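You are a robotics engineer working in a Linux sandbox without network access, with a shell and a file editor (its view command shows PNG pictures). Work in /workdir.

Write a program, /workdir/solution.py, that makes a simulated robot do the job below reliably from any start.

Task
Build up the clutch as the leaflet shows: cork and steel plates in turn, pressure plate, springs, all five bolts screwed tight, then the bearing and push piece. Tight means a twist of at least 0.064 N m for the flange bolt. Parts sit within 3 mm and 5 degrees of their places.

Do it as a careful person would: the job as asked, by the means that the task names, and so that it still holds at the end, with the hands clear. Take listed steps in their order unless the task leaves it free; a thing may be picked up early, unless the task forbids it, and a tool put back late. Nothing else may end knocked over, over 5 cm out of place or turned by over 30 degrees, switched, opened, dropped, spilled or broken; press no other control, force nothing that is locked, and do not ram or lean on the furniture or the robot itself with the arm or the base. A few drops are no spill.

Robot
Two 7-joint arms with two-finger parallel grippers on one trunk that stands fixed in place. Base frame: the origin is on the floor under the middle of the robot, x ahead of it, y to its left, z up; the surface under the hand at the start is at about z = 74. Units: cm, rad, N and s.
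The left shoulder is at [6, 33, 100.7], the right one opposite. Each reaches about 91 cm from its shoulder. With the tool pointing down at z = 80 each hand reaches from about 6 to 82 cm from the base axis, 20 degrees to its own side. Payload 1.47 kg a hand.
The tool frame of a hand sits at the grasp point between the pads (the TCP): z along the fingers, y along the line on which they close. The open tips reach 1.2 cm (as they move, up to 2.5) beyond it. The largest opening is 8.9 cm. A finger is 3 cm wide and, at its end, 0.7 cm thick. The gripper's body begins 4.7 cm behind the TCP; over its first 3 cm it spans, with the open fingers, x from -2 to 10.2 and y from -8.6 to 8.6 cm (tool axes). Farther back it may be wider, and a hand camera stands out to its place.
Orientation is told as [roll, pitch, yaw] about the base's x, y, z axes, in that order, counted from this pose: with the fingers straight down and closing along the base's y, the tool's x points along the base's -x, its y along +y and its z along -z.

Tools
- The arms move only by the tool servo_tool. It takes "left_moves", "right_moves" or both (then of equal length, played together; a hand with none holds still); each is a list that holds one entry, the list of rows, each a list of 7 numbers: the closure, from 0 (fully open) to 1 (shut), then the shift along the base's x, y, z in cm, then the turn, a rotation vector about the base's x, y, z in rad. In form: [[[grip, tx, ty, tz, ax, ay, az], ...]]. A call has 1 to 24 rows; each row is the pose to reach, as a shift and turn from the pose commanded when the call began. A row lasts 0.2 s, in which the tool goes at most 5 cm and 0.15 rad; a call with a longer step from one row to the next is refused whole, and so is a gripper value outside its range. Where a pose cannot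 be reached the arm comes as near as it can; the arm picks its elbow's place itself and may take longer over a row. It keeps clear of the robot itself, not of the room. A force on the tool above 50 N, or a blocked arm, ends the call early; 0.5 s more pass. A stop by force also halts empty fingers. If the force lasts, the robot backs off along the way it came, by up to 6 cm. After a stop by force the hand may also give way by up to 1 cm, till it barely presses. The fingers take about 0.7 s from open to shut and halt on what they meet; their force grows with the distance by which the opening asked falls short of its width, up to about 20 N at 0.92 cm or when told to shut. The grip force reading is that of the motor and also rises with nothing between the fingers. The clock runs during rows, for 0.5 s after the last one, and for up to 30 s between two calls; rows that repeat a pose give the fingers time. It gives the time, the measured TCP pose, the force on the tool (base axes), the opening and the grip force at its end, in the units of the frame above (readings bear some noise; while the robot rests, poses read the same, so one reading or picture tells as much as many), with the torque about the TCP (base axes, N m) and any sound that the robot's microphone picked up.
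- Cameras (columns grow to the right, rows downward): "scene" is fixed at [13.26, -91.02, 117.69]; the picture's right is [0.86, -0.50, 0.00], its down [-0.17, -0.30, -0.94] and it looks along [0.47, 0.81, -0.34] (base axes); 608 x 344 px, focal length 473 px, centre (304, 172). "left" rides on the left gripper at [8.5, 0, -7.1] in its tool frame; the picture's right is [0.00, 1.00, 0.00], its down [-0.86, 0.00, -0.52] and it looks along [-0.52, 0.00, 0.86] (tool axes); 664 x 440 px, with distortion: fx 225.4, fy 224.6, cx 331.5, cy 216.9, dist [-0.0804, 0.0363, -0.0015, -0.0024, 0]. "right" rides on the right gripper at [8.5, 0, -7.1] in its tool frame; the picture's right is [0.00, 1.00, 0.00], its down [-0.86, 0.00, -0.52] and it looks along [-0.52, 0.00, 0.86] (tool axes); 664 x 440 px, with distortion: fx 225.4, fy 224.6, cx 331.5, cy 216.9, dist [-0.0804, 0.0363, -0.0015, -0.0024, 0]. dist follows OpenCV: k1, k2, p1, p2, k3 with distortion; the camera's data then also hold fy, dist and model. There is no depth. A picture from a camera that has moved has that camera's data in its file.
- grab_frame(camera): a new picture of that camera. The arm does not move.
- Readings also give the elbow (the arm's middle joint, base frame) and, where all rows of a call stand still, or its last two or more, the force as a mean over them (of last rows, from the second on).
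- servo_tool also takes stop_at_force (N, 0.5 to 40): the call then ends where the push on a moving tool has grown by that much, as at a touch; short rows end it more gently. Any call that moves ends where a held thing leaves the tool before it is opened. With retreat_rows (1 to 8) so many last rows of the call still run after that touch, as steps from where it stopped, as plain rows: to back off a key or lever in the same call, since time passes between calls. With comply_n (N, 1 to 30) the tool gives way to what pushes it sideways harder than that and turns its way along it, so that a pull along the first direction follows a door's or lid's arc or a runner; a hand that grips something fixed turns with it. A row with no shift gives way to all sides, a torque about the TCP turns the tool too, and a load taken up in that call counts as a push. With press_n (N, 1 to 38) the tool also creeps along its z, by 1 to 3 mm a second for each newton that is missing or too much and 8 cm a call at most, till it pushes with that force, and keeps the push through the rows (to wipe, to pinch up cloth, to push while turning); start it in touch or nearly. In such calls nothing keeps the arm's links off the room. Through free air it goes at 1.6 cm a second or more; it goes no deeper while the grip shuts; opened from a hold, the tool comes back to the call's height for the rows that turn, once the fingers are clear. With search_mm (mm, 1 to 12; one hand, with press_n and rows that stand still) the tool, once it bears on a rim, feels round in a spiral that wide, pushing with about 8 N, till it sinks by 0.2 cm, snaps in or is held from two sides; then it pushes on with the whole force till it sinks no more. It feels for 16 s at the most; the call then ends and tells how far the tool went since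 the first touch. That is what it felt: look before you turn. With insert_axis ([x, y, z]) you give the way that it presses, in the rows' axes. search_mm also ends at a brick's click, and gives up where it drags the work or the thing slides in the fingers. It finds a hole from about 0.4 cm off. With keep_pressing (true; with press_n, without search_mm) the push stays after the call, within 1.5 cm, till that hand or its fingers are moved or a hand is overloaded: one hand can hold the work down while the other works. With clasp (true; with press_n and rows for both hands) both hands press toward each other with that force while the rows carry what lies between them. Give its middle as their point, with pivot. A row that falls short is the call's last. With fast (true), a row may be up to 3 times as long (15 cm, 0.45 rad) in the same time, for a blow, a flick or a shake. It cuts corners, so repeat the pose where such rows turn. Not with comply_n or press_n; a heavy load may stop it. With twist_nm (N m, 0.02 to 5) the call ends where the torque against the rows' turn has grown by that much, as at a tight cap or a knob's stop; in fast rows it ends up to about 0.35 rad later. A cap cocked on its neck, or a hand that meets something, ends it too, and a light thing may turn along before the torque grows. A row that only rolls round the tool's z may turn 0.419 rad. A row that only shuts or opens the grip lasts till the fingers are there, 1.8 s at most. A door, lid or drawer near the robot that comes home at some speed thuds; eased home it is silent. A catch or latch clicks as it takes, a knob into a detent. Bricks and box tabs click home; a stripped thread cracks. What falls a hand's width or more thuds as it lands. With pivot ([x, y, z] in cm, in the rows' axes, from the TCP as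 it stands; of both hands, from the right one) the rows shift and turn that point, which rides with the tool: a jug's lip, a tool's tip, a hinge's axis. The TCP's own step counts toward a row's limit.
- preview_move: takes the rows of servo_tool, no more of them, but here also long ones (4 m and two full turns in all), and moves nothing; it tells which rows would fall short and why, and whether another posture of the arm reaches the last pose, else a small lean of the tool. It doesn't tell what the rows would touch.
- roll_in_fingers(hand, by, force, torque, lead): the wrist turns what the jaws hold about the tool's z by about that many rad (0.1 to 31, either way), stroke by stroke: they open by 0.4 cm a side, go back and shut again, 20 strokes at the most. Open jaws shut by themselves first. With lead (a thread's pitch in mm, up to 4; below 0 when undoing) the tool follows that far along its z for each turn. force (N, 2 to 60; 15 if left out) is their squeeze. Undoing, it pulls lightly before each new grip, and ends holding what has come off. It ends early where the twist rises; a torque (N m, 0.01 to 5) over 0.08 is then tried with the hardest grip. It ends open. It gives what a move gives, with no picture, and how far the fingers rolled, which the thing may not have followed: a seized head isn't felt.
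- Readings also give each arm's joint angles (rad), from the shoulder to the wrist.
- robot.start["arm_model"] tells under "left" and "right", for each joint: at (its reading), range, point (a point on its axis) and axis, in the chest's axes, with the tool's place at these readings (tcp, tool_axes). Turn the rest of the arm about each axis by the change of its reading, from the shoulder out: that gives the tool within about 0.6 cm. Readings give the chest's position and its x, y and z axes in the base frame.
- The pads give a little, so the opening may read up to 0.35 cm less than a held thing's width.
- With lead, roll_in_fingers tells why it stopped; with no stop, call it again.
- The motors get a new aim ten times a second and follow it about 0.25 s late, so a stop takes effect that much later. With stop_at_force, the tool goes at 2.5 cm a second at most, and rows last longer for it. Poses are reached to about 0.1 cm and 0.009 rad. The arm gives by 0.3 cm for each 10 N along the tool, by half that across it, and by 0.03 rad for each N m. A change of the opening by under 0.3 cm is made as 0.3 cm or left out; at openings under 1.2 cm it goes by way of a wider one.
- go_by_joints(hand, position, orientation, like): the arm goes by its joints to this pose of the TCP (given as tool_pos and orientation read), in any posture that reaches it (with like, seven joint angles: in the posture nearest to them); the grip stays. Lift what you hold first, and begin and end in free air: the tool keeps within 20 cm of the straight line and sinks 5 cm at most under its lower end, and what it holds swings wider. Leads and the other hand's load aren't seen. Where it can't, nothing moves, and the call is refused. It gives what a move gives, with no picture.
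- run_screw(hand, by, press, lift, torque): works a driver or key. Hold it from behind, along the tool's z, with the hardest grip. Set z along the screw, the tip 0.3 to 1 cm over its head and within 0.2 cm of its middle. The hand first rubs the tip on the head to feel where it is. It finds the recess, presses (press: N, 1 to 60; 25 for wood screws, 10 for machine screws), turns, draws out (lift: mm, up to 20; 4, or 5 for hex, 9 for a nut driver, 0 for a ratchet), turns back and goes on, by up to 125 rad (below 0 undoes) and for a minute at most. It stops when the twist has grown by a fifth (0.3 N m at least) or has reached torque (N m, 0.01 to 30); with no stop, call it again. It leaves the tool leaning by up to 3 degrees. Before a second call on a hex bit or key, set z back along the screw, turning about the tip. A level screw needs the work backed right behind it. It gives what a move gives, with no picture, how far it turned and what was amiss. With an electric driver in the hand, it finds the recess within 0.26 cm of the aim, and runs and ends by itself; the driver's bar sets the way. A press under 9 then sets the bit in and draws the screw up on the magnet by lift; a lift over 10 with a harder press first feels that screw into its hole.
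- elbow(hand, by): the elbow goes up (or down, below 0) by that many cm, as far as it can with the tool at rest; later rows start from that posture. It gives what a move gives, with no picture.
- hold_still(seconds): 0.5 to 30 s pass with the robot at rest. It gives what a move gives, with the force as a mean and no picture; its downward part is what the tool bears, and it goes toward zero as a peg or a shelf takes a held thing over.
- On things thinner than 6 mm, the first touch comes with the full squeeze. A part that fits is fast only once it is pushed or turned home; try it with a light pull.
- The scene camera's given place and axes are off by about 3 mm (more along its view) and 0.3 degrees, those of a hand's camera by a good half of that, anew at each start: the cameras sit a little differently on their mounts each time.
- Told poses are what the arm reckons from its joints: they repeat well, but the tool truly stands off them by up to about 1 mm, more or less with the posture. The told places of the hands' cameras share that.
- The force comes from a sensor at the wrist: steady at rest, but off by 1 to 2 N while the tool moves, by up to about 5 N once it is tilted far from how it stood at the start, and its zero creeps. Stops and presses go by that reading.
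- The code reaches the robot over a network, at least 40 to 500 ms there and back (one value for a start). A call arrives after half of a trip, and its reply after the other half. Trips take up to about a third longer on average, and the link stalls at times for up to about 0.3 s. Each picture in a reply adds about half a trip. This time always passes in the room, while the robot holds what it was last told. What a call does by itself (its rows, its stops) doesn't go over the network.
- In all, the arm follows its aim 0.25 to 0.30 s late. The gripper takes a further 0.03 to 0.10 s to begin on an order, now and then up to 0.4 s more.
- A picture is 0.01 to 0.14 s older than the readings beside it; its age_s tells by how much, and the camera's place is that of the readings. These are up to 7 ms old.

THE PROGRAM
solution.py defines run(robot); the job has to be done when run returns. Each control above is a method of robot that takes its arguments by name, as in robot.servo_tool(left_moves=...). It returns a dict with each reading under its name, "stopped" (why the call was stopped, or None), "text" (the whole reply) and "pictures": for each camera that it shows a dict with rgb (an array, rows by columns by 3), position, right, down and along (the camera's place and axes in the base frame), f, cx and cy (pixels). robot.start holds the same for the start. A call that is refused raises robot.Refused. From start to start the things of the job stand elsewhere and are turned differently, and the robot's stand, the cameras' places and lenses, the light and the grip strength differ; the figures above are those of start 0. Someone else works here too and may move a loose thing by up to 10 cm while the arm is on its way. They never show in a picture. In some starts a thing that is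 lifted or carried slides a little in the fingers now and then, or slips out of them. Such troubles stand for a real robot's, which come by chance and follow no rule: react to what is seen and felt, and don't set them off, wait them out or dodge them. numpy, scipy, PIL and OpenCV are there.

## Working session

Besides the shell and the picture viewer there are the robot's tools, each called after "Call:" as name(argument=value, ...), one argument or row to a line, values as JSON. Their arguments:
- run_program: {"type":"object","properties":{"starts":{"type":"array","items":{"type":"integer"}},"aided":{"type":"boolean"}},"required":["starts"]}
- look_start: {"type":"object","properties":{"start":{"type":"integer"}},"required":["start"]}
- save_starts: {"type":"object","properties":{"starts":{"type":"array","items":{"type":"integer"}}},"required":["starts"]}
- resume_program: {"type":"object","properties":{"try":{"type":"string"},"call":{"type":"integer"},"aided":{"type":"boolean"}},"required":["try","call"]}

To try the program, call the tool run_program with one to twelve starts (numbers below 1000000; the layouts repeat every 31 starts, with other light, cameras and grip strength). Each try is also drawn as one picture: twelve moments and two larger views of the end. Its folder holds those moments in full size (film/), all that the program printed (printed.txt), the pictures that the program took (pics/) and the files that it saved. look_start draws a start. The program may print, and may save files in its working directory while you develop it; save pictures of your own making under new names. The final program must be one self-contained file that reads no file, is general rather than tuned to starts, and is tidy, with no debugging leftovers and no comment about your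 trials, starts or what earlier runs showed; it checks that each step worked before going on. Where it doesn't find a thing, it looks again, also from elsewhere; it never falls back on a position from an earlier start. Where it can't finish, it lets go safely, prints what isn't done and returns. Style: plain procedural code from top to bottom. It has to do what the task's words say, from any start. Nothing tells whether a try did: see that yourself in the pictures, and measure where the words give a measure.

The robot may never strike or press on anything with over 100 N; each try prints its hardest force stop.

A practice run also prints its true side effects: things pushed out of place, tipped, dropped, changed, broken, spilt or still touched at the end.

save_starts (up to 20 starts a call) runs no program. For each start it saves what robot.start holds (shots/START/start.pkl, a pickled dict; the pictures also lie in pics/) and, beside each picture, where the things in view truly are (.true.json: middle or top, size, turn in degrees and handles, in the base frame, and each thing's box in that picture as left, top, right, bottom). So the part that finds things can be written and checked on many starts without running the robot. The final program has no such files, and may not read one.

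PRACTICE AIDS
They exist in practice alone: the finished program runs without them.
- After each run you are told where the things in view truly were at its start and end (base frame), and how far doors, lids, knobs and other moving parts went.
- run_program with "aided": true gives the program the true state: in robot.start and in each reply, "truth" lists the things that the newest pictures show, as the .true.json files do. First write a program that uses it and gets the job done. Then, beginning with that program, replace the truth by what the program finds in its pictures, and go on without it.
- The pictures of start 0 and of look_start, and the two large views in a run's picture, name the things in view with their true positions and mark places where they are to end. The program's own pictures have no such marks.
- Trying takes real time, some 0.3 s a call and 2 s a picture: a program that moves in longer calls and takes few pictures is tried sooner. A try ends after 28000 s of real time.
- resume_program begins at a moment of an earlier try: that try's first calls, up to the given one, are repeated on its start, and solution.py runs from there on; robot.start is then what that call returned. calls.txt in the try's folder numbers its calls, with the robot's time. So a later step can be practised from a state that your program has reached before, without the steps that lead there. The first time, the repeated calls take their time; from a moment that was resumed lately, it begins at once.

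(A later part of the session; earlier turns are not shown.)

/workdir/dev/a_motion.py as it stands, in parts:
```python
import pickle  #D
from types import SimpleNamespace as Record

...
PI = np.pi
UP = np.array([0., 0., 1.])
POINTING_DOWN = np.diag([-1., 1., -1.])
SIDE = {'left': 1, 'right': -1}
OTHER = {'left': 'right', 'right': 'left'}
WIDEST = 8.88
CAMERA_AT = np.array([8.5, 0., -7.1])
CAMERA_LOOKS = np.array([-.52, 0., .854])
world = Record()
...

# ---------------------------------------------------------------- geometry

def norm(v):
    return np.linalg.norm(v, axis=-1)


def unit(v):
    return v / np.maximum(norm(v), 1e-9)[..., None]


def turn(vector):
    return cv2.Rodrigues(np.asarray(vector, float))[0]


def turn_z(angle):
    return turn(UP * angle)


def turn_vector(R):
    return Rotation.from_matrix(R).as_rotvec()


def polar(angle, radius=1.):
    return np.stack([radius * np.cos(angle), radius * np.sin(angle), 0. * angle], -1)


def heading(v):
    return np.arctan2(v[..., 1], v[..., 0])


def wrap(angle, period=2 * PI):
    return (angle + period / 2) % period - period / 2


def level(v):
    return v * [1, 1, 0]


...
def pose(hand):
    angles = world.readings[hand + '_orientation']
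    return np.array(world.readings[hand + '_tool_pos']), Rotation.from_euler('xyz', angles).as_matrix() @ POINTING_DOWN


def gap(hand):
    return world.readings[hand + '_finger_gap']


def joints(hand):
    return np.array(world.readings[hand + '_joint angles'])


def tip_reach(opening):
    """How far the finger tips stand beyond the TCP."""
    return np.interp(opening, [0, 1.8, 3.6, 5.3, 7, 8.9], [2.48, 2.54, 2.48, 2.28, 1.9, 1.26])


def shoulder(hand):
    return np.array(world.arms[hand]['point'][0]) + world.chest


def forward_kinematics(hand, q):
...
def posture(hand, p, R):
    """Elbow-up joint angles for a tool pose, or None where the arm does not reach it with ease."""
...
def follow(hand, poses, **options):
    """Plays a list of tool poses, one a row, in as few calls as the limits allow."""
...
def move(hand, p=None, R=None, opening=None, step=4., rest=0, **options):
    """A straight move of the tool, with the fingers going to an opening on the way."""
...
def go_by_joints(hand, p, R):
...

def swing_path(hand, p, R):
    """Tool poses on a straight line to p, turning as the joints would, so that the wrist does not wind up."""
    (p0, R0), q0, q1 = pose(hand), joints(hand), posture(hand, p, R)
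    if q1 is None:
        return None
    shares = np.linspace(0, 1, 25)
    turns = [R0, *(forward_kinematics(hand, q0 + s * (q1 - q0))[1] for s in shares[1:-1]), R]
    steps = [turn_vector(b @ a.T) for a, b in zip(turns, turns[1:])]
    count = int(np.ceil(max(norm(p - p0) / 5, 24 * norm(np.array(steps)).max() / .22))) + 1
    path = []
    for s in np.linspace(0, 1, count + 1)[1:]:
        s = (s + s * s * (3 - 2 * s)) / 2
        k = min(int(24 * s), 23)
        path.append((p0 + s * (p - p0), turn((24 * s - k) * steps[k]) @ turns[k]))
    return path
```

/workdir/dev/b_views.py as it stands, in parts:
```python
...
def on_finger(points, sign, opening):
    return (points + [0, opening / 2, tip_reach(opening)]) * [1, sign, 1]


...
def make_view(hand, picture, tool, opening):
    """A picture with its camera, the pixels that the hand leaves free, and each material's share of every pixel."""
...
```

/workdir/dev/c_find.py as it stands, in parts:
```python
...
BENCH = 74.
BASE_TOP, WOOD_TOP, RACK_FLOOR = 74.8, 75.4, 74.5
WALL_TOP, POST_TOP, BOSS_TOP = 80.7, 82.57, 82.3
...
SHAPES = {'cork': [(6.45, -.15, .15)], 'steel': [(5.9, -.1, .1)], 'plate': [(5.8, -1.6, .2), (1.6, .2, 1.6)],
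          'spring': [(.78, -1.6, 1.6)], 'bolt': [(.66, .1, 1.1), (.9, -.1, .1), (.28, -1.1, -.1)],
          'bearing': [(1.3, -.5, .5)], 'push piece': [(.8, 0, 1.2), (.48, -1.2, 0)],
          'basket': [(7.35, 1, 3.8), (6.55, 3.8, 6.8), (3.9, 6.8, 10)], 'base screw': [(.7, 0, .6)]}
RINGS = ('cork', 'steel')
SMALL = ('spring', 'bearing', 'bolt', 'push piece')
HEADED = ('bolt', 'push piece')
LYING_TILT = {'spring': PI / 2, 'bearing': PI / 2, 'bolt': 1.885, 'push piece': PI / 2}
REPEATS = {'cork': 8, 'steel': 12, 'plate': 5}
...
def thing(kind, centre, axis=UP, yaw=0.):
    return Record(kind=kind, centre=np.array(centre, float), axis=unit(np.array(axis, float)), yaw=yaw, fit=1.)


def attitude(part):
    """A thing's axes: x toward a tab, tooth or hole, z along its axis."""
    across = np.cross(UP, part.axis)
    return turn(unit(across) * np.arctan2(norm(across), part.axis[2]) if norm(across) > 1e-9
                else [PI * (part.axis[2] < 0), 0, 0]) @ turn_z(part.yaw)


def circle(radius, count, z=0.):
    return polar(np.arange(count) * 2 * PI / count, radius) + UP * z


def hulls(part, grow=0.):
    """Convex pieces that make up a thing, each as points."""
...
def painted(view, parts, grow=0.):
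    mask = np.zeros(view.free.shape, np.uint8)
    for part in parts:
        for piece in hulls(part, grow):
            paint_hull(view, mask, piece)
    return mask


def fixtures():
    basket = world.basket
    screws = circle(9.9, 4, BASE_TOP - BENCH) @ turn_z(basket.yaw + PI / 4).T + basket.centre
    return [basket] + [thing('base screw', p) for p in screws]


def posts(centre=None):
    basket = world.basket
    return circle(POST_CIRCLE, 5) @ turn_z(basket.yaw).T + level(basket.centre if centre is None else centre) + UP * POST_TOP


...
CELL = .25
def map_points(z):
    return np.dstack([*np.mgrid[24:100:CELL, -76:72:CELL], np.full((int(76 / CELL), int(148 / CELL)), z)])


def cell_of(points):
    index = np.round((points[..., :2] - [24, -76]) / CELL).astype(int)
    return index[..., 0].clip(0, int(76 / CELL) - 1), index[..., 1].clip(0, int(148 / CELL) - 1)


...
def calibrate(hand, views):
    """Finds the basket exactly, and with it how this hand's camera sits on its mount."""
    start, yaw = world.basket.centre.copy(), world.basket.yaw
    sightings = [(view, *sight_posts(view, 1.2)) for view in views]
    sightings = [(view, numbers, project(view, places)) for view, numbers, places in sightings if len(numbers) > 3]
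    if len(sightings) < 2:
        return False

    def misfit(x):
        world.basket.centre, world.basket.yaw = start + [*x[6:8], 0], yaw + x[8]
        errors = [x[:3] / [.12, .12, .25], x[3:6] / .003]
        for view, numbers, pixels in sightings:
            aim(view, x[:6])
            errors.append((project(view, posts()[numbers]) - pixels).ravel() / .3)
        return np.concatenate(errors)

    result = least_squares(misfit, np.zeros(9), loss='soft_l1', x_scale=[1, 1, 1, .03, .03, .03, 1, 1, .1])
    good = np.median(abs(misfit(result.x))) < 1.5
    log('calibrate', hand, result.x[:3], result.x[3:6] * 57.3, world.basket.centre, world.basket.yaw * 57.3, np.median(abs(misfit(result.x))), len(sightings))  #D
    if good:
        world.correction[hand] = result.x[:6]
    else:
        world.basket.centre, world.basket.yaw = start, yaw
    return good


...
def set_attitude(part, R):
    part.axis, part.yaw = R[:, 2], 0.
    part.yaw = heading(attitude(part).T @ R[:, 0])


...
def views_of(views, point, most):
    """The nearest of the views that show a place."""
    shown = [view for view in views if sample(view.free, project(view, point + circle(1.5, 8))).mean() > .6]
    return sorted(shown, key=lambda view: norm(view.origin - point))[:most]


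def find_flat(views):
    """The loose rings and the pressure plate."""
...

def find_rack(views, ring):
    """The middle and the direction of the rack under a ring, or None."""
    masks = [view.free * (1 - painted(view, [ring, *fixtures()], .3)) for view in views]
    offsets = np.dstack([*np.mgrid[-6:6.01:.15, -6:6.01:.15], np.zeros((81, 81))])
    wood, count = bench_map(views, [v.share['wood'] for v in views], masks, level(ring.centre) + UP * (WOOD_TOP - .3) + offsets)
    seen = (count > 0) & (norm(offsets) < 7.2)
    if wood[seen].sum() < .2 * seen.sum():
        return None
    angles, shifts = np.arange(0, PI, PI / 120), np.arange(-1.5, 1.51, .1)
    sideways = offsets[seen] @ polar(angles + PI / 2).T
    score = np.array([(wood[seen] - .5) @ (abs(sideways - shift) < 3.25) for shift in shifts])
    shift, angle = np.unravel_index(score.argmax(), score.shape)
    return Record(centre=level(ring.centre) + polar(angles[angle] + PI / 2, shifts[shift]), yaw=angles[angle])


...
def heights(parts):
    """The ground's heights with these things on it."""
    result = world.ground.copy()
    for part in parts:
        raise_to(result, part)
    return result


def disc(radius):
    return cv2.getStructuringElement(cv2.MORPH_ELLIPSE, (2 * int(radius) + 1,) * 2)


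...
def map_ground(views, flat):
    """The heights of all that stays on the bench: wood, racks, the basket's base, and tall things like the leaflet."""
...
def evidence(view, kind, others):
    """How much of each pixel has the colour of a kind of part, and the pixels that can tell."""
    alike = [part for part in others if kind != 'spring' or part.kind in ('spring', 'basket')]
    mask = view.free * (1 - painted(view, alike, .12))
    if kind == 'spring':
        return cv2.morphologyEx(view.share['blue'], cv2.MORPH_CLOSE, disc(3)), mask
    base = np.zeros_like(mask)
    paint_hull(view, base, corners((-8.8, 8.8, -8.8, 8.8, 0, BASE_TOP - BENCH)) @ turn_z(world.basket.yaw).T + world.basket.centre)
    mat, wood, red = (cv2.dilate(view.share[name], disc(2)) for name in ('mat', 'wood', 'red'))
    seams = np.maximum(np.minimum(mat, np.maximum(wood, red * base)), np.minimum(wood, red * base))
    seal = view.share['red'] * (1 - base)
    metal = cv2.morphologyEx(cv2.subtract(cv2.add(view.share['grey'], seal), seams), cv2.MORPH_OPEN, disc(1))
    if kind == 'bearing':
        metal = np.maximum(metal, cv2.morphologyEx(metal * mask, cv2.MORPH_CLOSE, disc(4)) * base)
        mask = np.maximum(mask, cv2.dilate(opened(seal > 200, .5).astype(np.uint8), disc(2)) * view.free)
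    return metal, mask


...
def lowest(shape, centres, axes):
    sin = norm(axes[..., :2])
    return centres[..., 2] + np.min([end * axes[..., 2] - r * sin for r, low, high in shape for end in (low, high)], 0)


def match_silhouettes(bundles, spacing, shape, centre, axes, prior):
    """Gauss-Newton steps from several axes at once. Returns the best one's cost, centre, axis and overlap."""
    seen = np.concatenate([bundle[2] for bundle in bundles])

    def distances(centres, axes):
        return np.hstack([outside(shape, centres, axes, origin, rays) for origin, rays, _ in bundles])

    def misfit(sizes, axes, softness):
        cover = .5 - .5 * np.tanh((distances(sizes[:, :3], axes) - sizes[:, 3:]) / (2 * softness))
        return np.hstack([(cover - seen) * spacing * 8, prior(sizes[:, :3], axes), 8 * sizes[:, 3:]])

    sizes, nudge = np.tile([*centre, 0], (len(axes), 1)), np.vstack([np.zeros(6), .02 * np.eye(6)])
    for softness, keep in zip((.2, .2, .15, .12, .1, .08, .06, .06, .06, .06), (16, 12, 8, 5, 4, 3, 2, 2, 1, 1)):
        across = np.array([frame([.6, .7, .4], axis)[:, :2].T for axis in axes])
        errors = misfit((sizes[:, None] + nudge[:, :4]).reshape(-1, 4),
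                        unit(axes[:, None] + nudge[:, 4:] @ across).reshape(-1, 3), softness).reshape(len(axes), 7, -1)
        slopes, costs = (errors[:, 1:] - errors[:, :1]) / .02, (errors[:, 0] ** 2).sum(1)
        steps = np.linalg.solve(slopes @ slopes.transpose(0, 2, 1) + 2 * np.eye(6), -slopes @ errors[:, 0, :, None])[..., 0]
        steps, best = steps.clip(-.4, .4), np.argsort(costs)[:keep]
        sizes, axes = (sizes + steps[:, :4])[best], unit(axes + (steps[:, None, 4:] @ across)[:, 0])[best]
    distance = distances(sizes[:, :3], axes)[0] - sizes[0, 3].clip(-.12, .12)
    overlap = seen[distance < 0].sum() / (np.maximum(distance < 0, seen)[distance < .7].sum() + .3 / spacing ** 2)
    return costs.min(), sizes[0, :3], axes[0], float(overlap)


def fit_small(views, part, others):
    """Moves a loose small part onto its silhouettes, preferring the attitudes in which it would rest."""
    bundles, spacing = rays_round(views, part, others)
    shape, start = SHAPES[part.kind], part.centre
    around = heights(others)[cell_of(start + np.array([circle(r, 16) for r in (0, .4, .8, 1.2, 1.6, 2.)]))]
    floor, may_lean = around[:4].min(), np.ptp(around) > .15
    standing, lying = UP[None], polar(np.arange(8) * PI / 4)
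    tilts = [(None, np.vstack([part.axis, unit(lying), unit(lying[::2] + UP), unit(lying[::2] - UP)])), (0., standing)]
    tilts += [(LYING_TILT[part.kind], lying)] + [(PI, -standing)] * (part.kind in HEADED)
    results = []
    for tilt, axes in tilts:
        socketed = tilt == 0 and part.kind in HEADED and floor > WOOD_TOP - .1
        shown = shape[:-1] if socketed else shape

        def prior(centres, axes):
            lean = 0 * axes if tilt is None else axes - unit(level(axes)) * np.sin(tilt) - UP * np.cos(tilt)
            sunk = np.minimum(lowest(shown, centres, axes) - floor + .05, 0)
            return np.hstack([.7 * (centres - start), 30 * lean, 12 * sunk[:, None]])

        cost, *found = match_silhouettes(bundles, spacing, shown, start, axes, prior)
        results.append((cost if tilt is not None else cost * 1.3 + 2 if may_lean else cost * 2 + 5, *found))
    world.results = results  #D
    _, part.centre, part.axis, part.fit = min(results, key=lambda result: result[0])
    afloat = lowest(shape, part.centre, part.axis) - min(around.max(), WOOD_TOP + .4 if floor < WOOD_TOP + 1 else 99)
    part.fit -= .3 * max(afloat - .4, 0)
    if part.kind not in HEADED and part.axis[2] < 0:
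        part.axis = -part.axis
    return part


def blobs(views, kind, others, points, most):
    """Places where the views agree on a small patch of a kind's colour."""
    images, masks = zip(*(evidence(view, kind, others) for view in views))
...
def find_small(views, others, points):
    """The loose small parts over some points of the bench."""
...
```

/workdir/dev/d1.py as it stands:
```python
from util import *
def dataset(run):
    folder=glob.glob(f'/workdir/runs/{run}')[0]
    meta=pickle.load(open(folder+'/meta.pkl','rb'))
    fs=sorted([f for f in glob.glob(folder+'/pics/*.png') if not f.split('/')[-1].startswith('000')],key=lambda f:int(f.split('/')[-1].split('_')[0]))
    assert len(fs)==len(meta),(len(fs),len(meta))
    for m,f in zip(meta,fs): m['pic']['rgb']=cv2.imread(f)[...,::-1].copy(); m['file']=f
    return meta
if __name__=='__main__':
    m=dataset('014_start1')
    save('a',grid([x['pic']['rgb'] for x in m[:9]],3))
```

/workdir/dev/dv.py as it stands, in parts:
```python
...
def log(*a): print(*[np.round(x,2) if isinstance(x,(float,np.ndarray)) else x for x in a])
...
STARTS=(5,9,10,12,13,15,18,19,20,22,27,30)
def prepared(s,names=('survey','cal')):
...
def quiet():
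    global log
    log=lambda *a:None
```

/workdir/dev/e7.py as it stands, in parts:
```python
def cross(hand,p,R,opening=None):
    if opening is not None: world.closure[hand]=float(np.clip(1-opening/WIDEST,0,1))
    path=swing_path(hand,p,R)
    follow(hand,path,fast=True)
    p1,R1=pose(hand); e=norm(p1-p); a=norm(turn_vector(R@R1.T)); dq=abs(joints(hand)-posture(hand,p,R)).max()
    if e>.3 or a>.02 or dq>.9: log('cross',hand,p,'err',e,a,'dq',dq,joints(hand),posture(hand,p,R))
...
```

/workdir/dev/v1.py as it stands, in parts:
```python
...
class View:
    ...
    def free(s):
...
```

```bash
cd /workdir/dev; python - <<'EOF'
s=open('a_motion.py').read()
s=s.replace("from types import","from functools import lru_cache\nfrom itertools import combinations, product\nfrom types import")
s=s.replace("""

# ---------------------------------------------------------------- geometry
""",'''

class Setback(Exception):
    """A step has not worked out; the job looks again and has another go."""


# ---------------------------------------------------------------- geometry
''')
s=s.replace("def polar(",'''def angle_between(R, Q):
    return np.arccos(np.clip(((R * Q).sum() - 1) / 2, -1, 1))


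def turn_onto(a, b):
    """The shortest turn that takes direction a to direction b."""
    across = np.cross(a, b)
    return turn(unit(across) * np.arctan2(norm(across), a @ b) if norm(across) > 1e-9 else [PI * (a @ b < 0), 0, 0])


def polar(''')
s=s.replace('''def swing_path(hand, p, R):
    """Tool poses on a straight line to p, turning as the joints would, so that the wrist does not wind up."""
    (p0, R0), q0, q1 = pose(hand), joints(hand), posture(hand, p, R)
    if q1 is None:
        return None
''','''def swing_path(hand, p, R, pace):
    """Tool poses on a straight line to p, turning as the joints would, so that the wrist does not wind up."""
    (p0, R0), q0, q1 = pose(hand), joints(hand), posture(hand, p, R)
    if q1 is None:
        raise Setback('a place is out of reach')
''')
s=s.replace("""    turns = [R0, *(forward_kinematics(hand, q0 + s * (q1 - q0))[1] for s in shares[1:-1]), R]
""","""    turns = [R0, *(forward_kinematics(hand, q0 + s * (q1 - q0))[1] for s in shares[1:-1]), R]
    if angle_between(R0, R) < .5 and abs(q1[6] - q0[6]) < 2:
        turns = [turn(s * turn_vector(R @ R0.T)) @ R0 for s in shares]
""")
s=s.replace("count = int(np.ceil(max(norm(p - p0) / 5, 24 * norm(np.array(steps)).max() / .22))) + 1","count = int(np.ceil(max(norm(p - p0) / 3.3, 24 * norm(np.array(steps)).max() / .115) / pace)) + 1")
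open('a_motion.py','w').write(s)
s=open('c_find.py').read()
a=s.index("    across = np.cross(UP, part.axis)"); b=s.index("def circle(")
s=s[:a]+"    return turn_onto(UP, part.axis) @ turn_z(part.yaw)\n\n\n"+s[b:]
s=s.replace("'basket': [(7.35, 1, 3.8), (6.55, 3.8, 6.8), (3.9, 6.8, 10)], 'base screw': [(.7, 0, .6)]}","'basket': [(7.35, 1, 3.8), (6.55, 3.8, 6.75)], 'post': [(.5, -2, .08)], 'base screw': [(.7, 0, .6)]}")
s=s.replace("    return [basket] + [thing('base screw', p) for p in screws]","    return [basket] + [thing('base screw', p) for p in screws] + [thing('post', p) for p in posts()] + world.fitted")
s=s.replace('''def fixtures():
''','''def fixtures():
    """The basket with all that is fitted to it."""
''')
s=s.replace("part.kind in ('spring', 'basket')]","part.kind in ('spring', 'basket', 'post')]")
s=s.replace('''def find_rack(views, ring):
    """The middle and the direction of the rack under a ring, or None."""
    masks = [view.free * (1 - painted(view, [ring, *fixtures()], .3)) for view in views]''','''def find_rack(views, ring, flat):
    """The middle and the direction of the rack where a ring lies or lay, or None."""
    masks = [view.free * (1 - painted(view, flat + fixtures(), .3)) for view in views]''')
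s=s.replace("    if wood[seen].sum() < .2 * seen.sum():","    if not .3 * seen.sum() < wood[seen].sum() < .8 * seen.sum():")
s=s.replace("socketed = tilt == 0 and part.kind in HEADED and floor > WOOD_TOP - .1","socketed = tilt == 0 and part.kind in HEADED and np.median(around[:3]) > WOOD_TOP - .1")
s=s.replace("[distance < .7].sum()","[distance < 1.].sum()")
s=s.replace("""    if part.kind not in HEADED and part.axis[2] < 0:
        part.axis = -part.axis
""","""    if part.kind not in HEADED and part.axis[2] < 0:
        part.axis = -part.axis
    if part.axis[2] > .997:
        resting = np.array([np.median(around[:2]), around[:3].max()]) - [[shape[-1][1]], [shape[-2 % len(shape)][1]]]
        miss = min((resting - part.centre[2]).ravel(), key=abs)
        part.centre, part.axis = part.centre + UP * miss * (abs(miss) < .5), UP
""")
s=s.replace("""    start, yaw = world.basket.centre.copy(), world.basket.yaw
    sightings =""","""    start, yaw = world.basket.centre.copy(), world.basket.yaw
    sightings =""")
open('c_find.py','w').write(s)
EOF
cat > d_plan.py <<'EOF'


# ---------------------------------------------------------------- getting about

PARKED = {hand: (np.array([33., 44. * side, 97.]), turn_z(1.6 * side) @ POINTING_DOWN) for hand, side in SIDE.items()}


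def box_points(box, spacing):
    steps = [np.linspace(low, high, int(np.ceil((high - low) / s)) + 1) for low, high, s in zip(box[::2], box[1::2], spacing)]
    return np.stack(np.meshgrid(*steps), -1).reshape(-1, 3)


@lru_cache
def hand_points(opening, width):
    """Points, in tool axes, that fill the room the hand takes while it closes from an opening to a width."""
    stroke = np.array([0, 0, (opening - width) / 2, 0, 0, 0])
    finger = np.vstack([box_points(box - stroke, spacing) for box, spacing in zip(FINGER_BOXES, ((.3, .25, .8), (.5, .45, .9), (.7, .7, 1)))])
    knuckles = opening / 2 + 4.3
    return np.vstack([on_finger(finger, -1, opening), on_finger(finger, 1, opening),
                      box_points((-2.2, 2.2, -knuckles, knuckles, -8, -4.7), (1.1, 1, 1.7)),
                      box_points((2, 11, -3, 3, -12, -6.2), (1.2, 1.2, 2)), box_points((-4.5, 4.5, -6.5, 6.5, -22, -7.7), (2, 2, 3))])


def clearance(terrain, p, R, points):
    placed = points @ R.T + p
    return (placed[:, 2] - terrain[cell_of(placed)]).min()


def obstacles(without=None):
    return fixtures() + [part for part in world.parts if part is not without]


def as_held(held, p, R):
    """The held part as a thing in the room, with the tool at this pose."""
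    part = thing(held.kind, p + R @ held.centre)
    set_attitude(part, R @ held.axes)
    return part


def check_hold(hand):
    held = world.held[hand]
    if held and gap(hand) < held.width * .55:
        world.held[hand], world.stale = None, True
        raise Setback(f'the {held.kind} slipped out')


def travel(hand, p, R, opening=None, alone=True):
    """Takes a hand to a pose in free air, rising over whatever is on the way."""
    if alone:
        park(OTHER[hand])
    held, (p0, R0) = world.held[hand], pose(hand)
    path, height = swing_path(hand, p, R, 1 if held else 1.7), BENCH
    if world.ground is not None:
        terrain = cv2.dilate(heights(obstacles()), disc(1.2 / CELL))
        points = hand_points(round(max(gap(hand), opening or 0), 1), 0)
        if held:
            points = np.vstack([points, *hulls(as_held(held, np.zeros(3), np.eye(3)))])
        needed = [(q[2] + 1 - clearance(terrain, q, Q, points), q[2]) for q, Q in [(p0, R0), *path]]
        if any(need > z for need, z in needed):
            height = max(needed)[0]
    usual = posture(hand, p0, R0)
    contorted = usual is not None and abs(usual - joints(hand)).max() > .9
    height += 4 * contorted
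    if p0[2] < height:
        move(hand, level(p0) + UP * height, step=3.)
    if opening is not None:
        world.closure[hand] = float(np.clip(1 - opening / WIDEST, 0, 1))
    top = np.maximum(p, level(p) + UP * height)
    if contorted: log('   contorted', hand, joints(hand), usual)  #D
    if not (contorted and go_by_joints(hand, top, R)):
        follow(hand, [(np.maximum(q, level(q) + UP * height), Q) for q, Q in path], fast=not held)
    check_hold(hand)
    if norm(pose(hand)[0] - top) > 1.5 or angle_between(pose(hand)[1], R) > .12:
        log('   fell short', hand, top, pose(hand)[0], joints(hand))  #D
        move(hand, pose(hand)[0] + 4 * UP)
        if not go_by_joints(hand, top + 4 * UP, R):
            raise Setback('the arm found no way')
    if norm(pose(hand)[0] - p) > .3 or abs(gap(hand) - (opening or gap(hand))) > .3:
        move(hand, p, R, step=3.)
    check_hold(hand)
    if norm(pose(hand)[0] - p) > .6:
        raise Setback('the hand did not get there')


def park(hand):
    if norm(pose(hand)[0] - PARKED[hand][0]) > 3:
        travel(hand, *PARKED[hand], alone=False)


def look(hand):
    reply = world.robot.grab_frame(camera=hand)
    world.truth = reply.get('truth'); world.count += 1  #D
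    world.meta.append(dict(hand=hand, pic={k: v for k, v in reply['pictures'][hand].items() if k != 'rgb'}, pose=pose(hand), gap=gap(hand), truth=world.truth, time=world.readings['time'], name=sys._getframe(1).f_code.co_name, held=world.held[hand] and dict(vars(world.held[hand])), correction=world.correction[hand])); pickle.dump(world.meta, open('meta.pkl', 'wb'))  #D
    return make_view(hand, reply['pictures'][hand], pose(hand), gap(hand))


def viewpoints(hand, target, without=None):
    """Two tool poses from which the camera sees a place from well apart, or as many as there are."""
    terrain = heights(obstacles(without))
    padded, bearing, options = cv2.dilate(terrain, disc(1.2 / CELL)), heading(target - shoulder(hand)), []
    for lean, yaw in product((0, .25, .5, .75), np.linspace(-2.6, 2.6, 11)):
        R = turn(-polar(bearing + PI / 2, lean)) @ turn_z(bearing + PI + yaw) @ POINTING_DOWN
        sight = R @ unit(CAMERA_LOOKS + [.07, 0, 0])
        lines = target + circle(1., 6, .3)[:, None] - np.arange(1.5, 12, .5)[:, None] * sight
        hidden = (lines[..., 2] < terrain[cell_of(lines)]).any(1).mean()
        for distance in (16, 19, 22, 26):
            p = target - distance * sight - R @ CAMERA_AT
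            if clearance(padded, p, R, hand_points(3., 0)) > 1.2:
                if posture(hand, p, R) is not None:
                    options.append(Record(p=p, R=R, sight=sight, yaw=yaw, cost=distance / 30 + .3 * lean + 3 * hidden))
                break
    pairs = list(combinations(options, 2)) or [(option, option) for option in options]
    if not pairs:
        return 99, []
    costs = [a.cost + b.cost + 2.5 * max(.9 - norm(a.sight - b.sight), 0) + .1 * abs(a.yaw - b.yaw) for a, b in pairs]
    now = joints(hand)[6]
    return min(costs), sorted(pairs[np.argmin(costs)], key=lambda o: abs(posture(hand, o.p, o.R)[6] - now))


def look_round(hand, spots):
    views = []
    for spot in spots:
        travel(hand, spot.p, spot.R, 3.)
        views.append(look(hand))
    return views


# ---------------------------------------------------------------- grips

# The width between the pads, and from where to where along the axis the finger tips may end, in a grip from above.
END_GRIP = {'spring': (1.5, .7, 1.05), 'bolt': (1.25, .22, .65), 'push piece': (1.6, .2, .7), 'bearing': (2.55, -.1, .2),
            'plate': (3.15, .7, 1.15)}
# The width between the pads, and how far behind the part's middle they begin, in a grip that leaves its top free.
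SIDE_GRIP = {'spring': (1.5, .15), 'bolt': (.55, .45), 'push piece': (.95, .35)}
# The height of a part's middle where it first can touch on its way in, and where it is to be let go.
ENTRY = {'cork': 80.9, 'steel': 80.8, 'plate': 84.25, 'spring': 84.25, 'bolt': 83.75, 'bearing': 82.8, 'push piece': 84.}
SEATED = {'cork': 80.5, 'steel': 80.5, 'plate': 80.7, 'spring': 80.9, 'bolt': 83.3, 'bearing': 82.3, 'push piece': 82.8}


def tool_axes(closing, lean):
    z = turn(closing * lean) @ -UP
    return np.stack([np.cross(closing, z), closing, z], -1)


def ring_grips(part):
    """Grips on a ring's wall: use, tool axes, place of the tips, width, how much higher they may be, and cost."""
    radius, width = (5.45, 1.8) if part.kind == 'cork' else (5.1, 1.6)
    for angle, lean in product(np.arange(0, 2 * PI, PI / 45), (0, -.14, .14, -.28, .28)):
        outward = unit(polar(angle) - part.axis * (polar(angle) @ part.axis))
        for sign in (-1, 1):
            yield ('fit', tool_axes(sign * polar(angle), lean), part.centre + radius * outward + UP * (SHAPES[part.kind][0][1] - .35),
                   width, .45, 3 * abs(lean))


def body_grips(part):
    """Grips across a whole part, in the same terms: from its top, from its side for passing it on, or anyhow."""
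    tilted = abs(part.axis[2]) < .99
    square = heading(part.axis) + PI / 2 if tilted else 0
    outline_points = np.vstack(hulls(part)) - part.centre
    for k, lean, offset in product(range(24), (0, -.1, .1, -.2, .2, -.32, .32, -.45, .45, -.6, .6, -.8, .8), (0, -.8, .8)):
        R = tool_axes(polar(square + k * PI / 12), lean)
        x, closing, z = R.T
        cost = 1.5 * abs(lean) + .6 * abs(offset)
        for axis in [part.axis, -part.axis][:1 + (part.kind in ('spring', 'bearing'))] if k % 12 == 0 or not tilted else ():
            slant = np.arccos(np.clip(-z @ axis, -1, 1))
            if slant < .5:
                width, deepest, highest = END_GRIP[part.kind]
                deepest += {'bolt': .67, 'plate': 1.1 + abs(offset)}.get(part.kind, 0) * np.tan(slant)
                yield 'fit', R, part.centre + deepest * axis + offset * x, width, highest - deepest, cost + slant, axis
            elif part.kind in SIDE_GRIP and 1.5 < slant < 2.1 and x @ axis > 0 and offset == 0:
                width, edge = SIDE_GRIP[part.kind]
                tips = part.centre - (edge + .3) * axis / (x @ axis) - 1.2 * x + .42 * z
                yield 'pass', R, tips, width, .2, cost, axis
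        if part.kind in SMALL and k % 2 == 0:
            low, high = (outline_points @ closing).min(), (outline_points @ closing).max()
            tips = part.centre + (low + high) / 2 * closing + .5 * z + offset * x
            yield 'rough', R, tips, high - low, .6, cost + 1 + abs(np.sin(k * PI / 6)) * tilted + (k % 12 == 6) * tilted * .4, part.axis


def possible_grips(part):
    """The grips for which the hand has room, cheapest first."""
    terrain = heights(obstacles(part))
    padded, grips = cv2.dilate(terrain, disc(.5 / CELL)), []
    for use, R, tips, width, spare, cost, *axis in (ring_grips if part.kind in RINGS else body_grips)(part):
        width = round(width, 1)
        p = tips - tip_reach(width) * R[:, 2]
        for slack in (1.3, .8):
            opening = round(max(width + slack, 1.6), 1)
            rise = max(.08 - clearance(terrain, p, R, hand_points(opening, width)), 0)
            if rise <= spare:
                tight = clearance(padded, p + rise * UP, R, hand_points(opening, width)) < 0
                axes = attitude(part) if not axis or axis[0] @ part.axis > 0 else attitude(part) @ POINTING_DOWN
                grips.append(Record(use=use, p=p + rise * UP, R=R, width=width, opening=opening, axes=axes,
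                                    cost=cost + 2 * rise + .5 * tight + 1.3 - slack))
    return sorted(grips, key=lambda grip: grip.cost)


def hold_of(part, grip, p, R):
    """How a part sits in the fingers once they have closed on it at this pose."""
    centre, axes = R.T @ (part.centre - p), R.T @ grip.axes
    if part.kind not in RINGS and grip.use != 'rough':
        centre[1] = 0
        axes = turn_onto(axes[:, 2], unit(axes[:, 2] * [1, 0, 1])) @ axes
    return Record(kind=part.kind, centre=centre, axes=axes, width=grip.width)


def end_hold(kind):
    width, deepest, _ = END_GRIP[kind]
    return Record(kind=kind, centre=UP * (tip_reach(width) + deepest + .12), axes=POINTING_DOWN, width=width)


def reaches(hand, p, R, above):
    return posture(hand, p, R) is not None and posture(hand, p + above * UP, R) is not None


def seat_pose(hand, held, seat, wrist=0.):
    """The tool pose in which to let a held part go at its seat, or None. Wrist is the last joint's wished angle."""
    count, options = REPEATS.get(held.kind, 18), []
    points = hand_points(round(held.width + .7, 1), round(held.width, 1))
    for k in range(count):
        R = turn_z(world.basket.yaw + 2 * PI * k / count) @ held.axes.T
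        p = level(seat) + UP * SEATED[held.kind] - R @ held.centre
        if held.kind in RINGS:
            off_gap = abs(wrap(heading(-R @ held.centre * [1, 1, 0] + tip_reach(held.width) * R[:, 2]) - world.basket.yaw - PI, 2 * PI / 5))
            short, cost = WALL_TOP - (points @ R[2] + p[2]).min(), off_gap + 30 * max(off_gap - .19, 0)
        else:
            short = cost = max(.1 - clearance(world.seat_terrain, p, R, points), 0)
        p = p + short * UP
        if cost < {'bolt': .1, 'push piece': .6}.get(held.kind, 2.4) and reaches(hand, p, R, 4):
            options.append((cost + .15 * abs(posture(hand, p, R)[6] - wrist), k, p, R))
    return min(options)[2:] if options else None


def clear_spot():
    """The free piece of mat that is nearest to the middle in front of the robot."""
    room = cv2.distanceTransform((world.free_mat & (heights(obstacles()) == BENCH)).astype(np.uint8), cv2.DIST_L2, 5) * CELL
    points = map_points(BENCH)
    return points[np.unravel_index((norm(points - [42, 0, BENCH]) + 5 * np.maximum(5.5 - room, 0)).argmin(), room.shape)]


def rest_pose(hand, held, R0, spot, terrain):
    """The cost and the tool pose for setting a part down so that it is easier to take next time, or None."""
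    axis = R0 @ held.axes[:, 2]
    upright = held.kind not in SIDE_GRIP or (held.kind != 'bolt' and axis[2] > .85)
    tilt = LYING_TILT.get(held.kind, 0) * (not upright)
    away = unit(level(axis if norm(level(axis)) > .1 else R0[:, 2] * axis[2] + .01 * R0[:, 0]))
    swing = turn_vector(turn_onto(axis, away * np.sin(tilt) + UP * np.cos(tilt)))
    points, options = hand_points(round(held.width + 1, 1), round(held.width, 1)), []
    for share, yaw in product((1, .75, .5, .25, 0), np.arange(12) * PI / 6):
        R = turn_z(yaw) @ turn(share * swing) @ R0
        if R[2, 2] < -.62:
            part = as_held(held, np.zeros(3), R)
            p = spot - level(part.centre) + UP * (.05 - lowest(SHAPES[held.kind], part.centre, part.axis))
            drop = max(.1 - clearance(terrain, p, R, points), 0)
            facing = (held.kind in HEADED and not upright) * max(abs(heading(part.axis)) - 1.2, 0)
            options.append((2 * (1 - share) * norm(swing) + 1.5 * drop + facing + .3 * R[0, 0] * -1 - .3 * R[0, 2], p + drop * UP, R))
    return next((option for option in sorted(options, key=lambda o: o[0]) if reaches(hand, *option[1:], 6)), None)


def plan_grip(part, seat):
    """The hand and the grip for a part: straight to its seat, else by way of the other hand, else to set it down."""
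    world.seat_terrain = heights(fixtures())
    choices = []
    for grip, hand in product(possible_grips(part), SIDE):
        if SIDE[hand] * grip.p[1] > -24 and norm(grip.p - 20 * grip.R[:, 2] - shoulder(hand)) < 73:
            failed = sum(norm(grip.p - p) < 1.5 and angle_between(grip.R, R) < .4 for p, R in world.failed_grips)
            away = min(norm(pose(hand)[0] - grip.p) / 40, .4) + .12 * angle_between(pose(hand)[1], grip.R)
            choices.append((grip.cost + failed + away + max(norm(grip.p - shoulder(hand)) - 68, 0) / 20, hand, grip))
    choices.sort(key=lambda choice: choice[0])

    def reachable(uses, most):
        found = 0
        for cost, hand, grip in choices:
            if found < most and grip.use in uses and reaches(hand, grip.p, grip.R, 7):
                found += 1
                yield cost, hand, grip

    if seat is not None:
        for cost, hand, grip in reachable(['fit'], 150):
            if cost < 4.5 and seat_pose(hand, hold_of(part, grip, grip.p, grip.R), seat):
                return hand, grip, 'seat'
        for cost, hand, grip in reachable(['pass'], 40):
            if cost < 4.5 and seat_pose(OTHER[hand], end_hold(part.kind), seat):
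                return hand, grip, 'pass'
    spot, terrain, plans = clear_spot(), heights(obstacles(part)), []
    for cost, hand, grip in reachable(['fit', 'pass', 'rough'], 60):
        rest = rest_pose(hand, hold_of(part, grip, grip.p, grip.R), grip.R, spot, terrain)
        if rest:
            plans.append((cost + rest[0], hand, grip))
    return (*min(plans, key=lambda plan: plan[0])[1:], 'rest') if plans else None
EOF
cat > t15.py <<'EOF'
from dv import *
import sys
quiet()
def stock(s):
    V,T=prepared(s); S=[v for v in V if v.name=='survey']
    F=find_flat(S)
    world.racks=[r for r in (find_rack(views_of(S,p.centre,3),p,F) for p in F if p.kind in RINGS) if r]
    map_ground(S,F); P=find_small(S,F+fixtures(),map_points(BENCH))
    return F,[p for p in P if p.fit>.58 and abs(p.centre[1]-world.basket.centre[1])<52]
if __name__=='__main__':
  for s in (map(int,sys.argv[1:]) if sys.argv[1:] else STARTS):
    world.fitted=[]; world.failed_grips=[]
    F,P=stock(s); print('==',s,world.basket.centre[:2],len(world.racks))
    for h in SIDE: world.readings[h+'_tool_pos']=PARKED[h][0]
    for p in F+P:
        world.parts=F+P if p in F else P
        t=time.time(); r=plan_grip(p,posts()[0] if p.kind in('spring','bolt') else world.basket.centre); t=time.time()-t
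        print('%-7s'%p.kind[:6],np.round(p.centre-level(world.basket.centre),1),'t%d'%np.degrees(np.arccos(p.axis[2])),'f%.2f'%p.fit,r and (r[0][0],r[1].use,r[2],'lean %.2f cost %.1f'%(np.arccos(-r[1].R[2,2]),r[1].cost)),'%.1fs'%t)
EOF
sed -i 's/^def prepared(s,names=(.survey.,.cal.)):/&\n    world.fitted=[]/' dv.py; sed -i 's/^import pickle  #D/import pickle, sys  #D/' a_motion.py
python - <<'EOF'
s=open('/workdir/dev/t15.py').read().replace("if p in F else","if any(p is f for f in F) else")
open('/workdir/dev/t15.py','w').write(s)
EOF
time python t15.py 5 9
```

```text
== 5 [61.63  5.12] 7
plate   [ 11.8 -19.6  75.6] t0 f0.93 ('r', 'fit', 'seat', 'lean 0.00 cost 0.0') 0.4s
steel   [ 20.5 -36.8  75.5] t1 f0.84 ('r', 'fit', 'seat', 'lean 0.00 cost 0.6') 0.4s
steel   [ -7.9 -34.   75.5] t0 f0.76 ('r', 'fit', 'seat', 'lean 0.00 cost 0.0') 0.5s
cork    [ 5.6 21.1 75.5] t0 f0.90 ('l', 'fit', 'seat', 'lean 0.00 cost 0.0') 0.4s
cork    [-10.3  20.7  75.6] t0 f0.90 ('r', 'fit', 'seat', 'lean 0.00 cost 0.0') 0.4s
steel   [ -7.7 -18.   75.5] t1 f0.69 ('l', 'fit', 'seat', 'lean 0.00 cost 0.0') 0.4s
cork    [ 5.2 37.1 75.5] t0 f0.88 ('l', 'fit', 'seat', 'lean 0.00 cost 0.0') 0.3s
cork    [-10.7  36.6  75.5] t0 f0.88 ('l', 'fit', 'seat', 'lean 0.00 cost 0.0') 0.3s
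spring  [-11.4  -8.   74.8] t89 f0.87 ('l', 'pass', 'pass', 'lean 0.00 cost 0.5') 0.3s
spring  [-2.7  8.1 76.4] t0 f0.82 ('l', 'fit', 'seat', 'lean 0.00 cost 1.0') 0.4s
spring  [-9.5 28.2 76.1] t0 f0.85 ('l', 'fit', 'seat', 'lean 0.00 cost 0.0') 0.8s
spring  [-2.6 33.6 75.6] t0 f0.87 ('l', 'fit', 'seat', 'lean 0.00 cost 0.0') 0.8s
spring  [-10.7  20.6  75.2] t89 f0.78 ('l', 'rough', 'rest', 'lean 0.32 cost 2.8') 1.3s
push p  [20.3 -3.9 75.4] t0 f0.72 None 0.4s
bolt    [-12.2   6.8  75. ] t108 f0.78 ('l', 'pass', 'pass', 'lean 0.00 cost 0.0') 0.4s
bolt    [12.3 -0.  75.5] t0 f0.79 ('l', 'fit', 'seat', 'lean 0.10 cost 0.2') 0.6s
bolt    [12.3  4.  75.5] t0 f0.77 ('l', 'fit', 'seat', 'lean 0.10 cost 0.2') 0.7s
bolt    [12.4 -4.  75.5] t0 f0.79 ('l', 'fit', 'seat', 'lean 0.20 cost 0.5') 0.6s
bolt    [12.4 -8.  75.5] t0 f0.80 ('r', 'fit', 'seat', 'lean 0.10 cost 0.2') 0.6s
bearin  [14.5 29.7 74.7] t4 f0.83 ('l', 'fit', 'seat', 'lean 0.00 cost 0.1') 0.7s
bearin  [32.8 22.4 77.1] t41 f0.66 None 0.2s
== 9 [ 61.58 -14.85] 7
steel   [ -2.6 -35.4  75.4] t0 f0.86 ('r', 'fit', 'seat', 'lean 0.00 cost 0.0') 0.3s
steel   [ 15.3 -35.7  75.4] t1 f0.83 ('r', 'fit', 'seat', 'lean 0.00 cost 0.0') 0.4s
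plate   [ 15.  -19.   75.5] t0 f0.90 ('r', 'fit', 'seat', 'lean 0.00 cost 0.0') 0.4s
steel   [ -0.6 -19.5  75.5] t0 f0.77 ('r', 'fit', 'seat', 'lean 0.00 cost 0.0') 0.3s
cork    [11.4 23.3 75.5] t0 f0.84 ('l', 'fit', 'seat', 'lean 0.00 cost 0.0') 0.3s
cork    [10.7 39.3 75.5] t0 f0.86 ('l', 'fit', 'seat', 'lean 0.00 cost 0.0') 0.3s
cork    [-9.3 35.3 75.6] t0 f0.92 ('l', 'fit', 'seat', 'lean 0.00 cost 0.0') 0.4s
cork    [-7.  19.5 75.6] t0 f0.80 ('r', 'fit', 'seat', 'lean 0.14 cost 0.4') 0.4s
spring  [16.8 17.8 75. ] t86 f0.75 ('l', 'rough', 'rest', 'lean 0.32 cost 2.8') 1.1s
spring  [  4.3 -27.   75.6] t0 f0.86 ('r', 'fit', 'seat', 'lean 0.00 cost 0.0') 0.7s
spring  [-10.7 -13.1  75.6] t0 f0.83 ('r', 'fit', 'seat', 'lean 0.00 cost 0.0') 0.8s
spring  [-13.8  20.3  75.6] t0 f0.80 ('r', 'fit', 'seat', 'lean 0.00 cost 0.0') 0.9s
spring  [-9.2 16.2 77. ] t0 f0.76 ('r', 'fit', 'seat', 'lean 0.00 cost 0.0') 1.0s
bolt    [-14.2  -7.1  75.1] t108 f0.74 ('l', 'pass', 'pass', 'lean 0.00 cost 0.0') 0.4s
bolt    [28.5 28.9 75. ] t107 f0.73 ('l', 'rough', 'rest', 'lean 0.80 cost 2.7') 0.4s
bolt    [ 3.2 11.2 75. ] t108 f0.75 ('l', 'pass', 'pass', 'lean 0.00 cost 0.0') 0.4s
bearin  [ -2.4 -15.   76.2] t0 f0.77 ('r', 'fit', 'seat', 'lean 0.00 cost 0.0') 0.8s
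push p  [-9.5  1.2 75.2] t0 f0.60 ('r', 'fit', 'seat', 'lean 0.00 cost 0.0') 0.5s
bolt    [13.  -8.2 75.5] t0 f0.65 ('r', 'fit', 'seat', 'lean 0.00 cost 0.0') 0.6s
bolt    [12.9 -0.2 75.5] t0 f0.80 ('r', 'fit', 'seat', 'lean 0.00 cost 0.0') 0.6s
real	0m46.370s
user	0m44.228s
sys	0m0.604s
```

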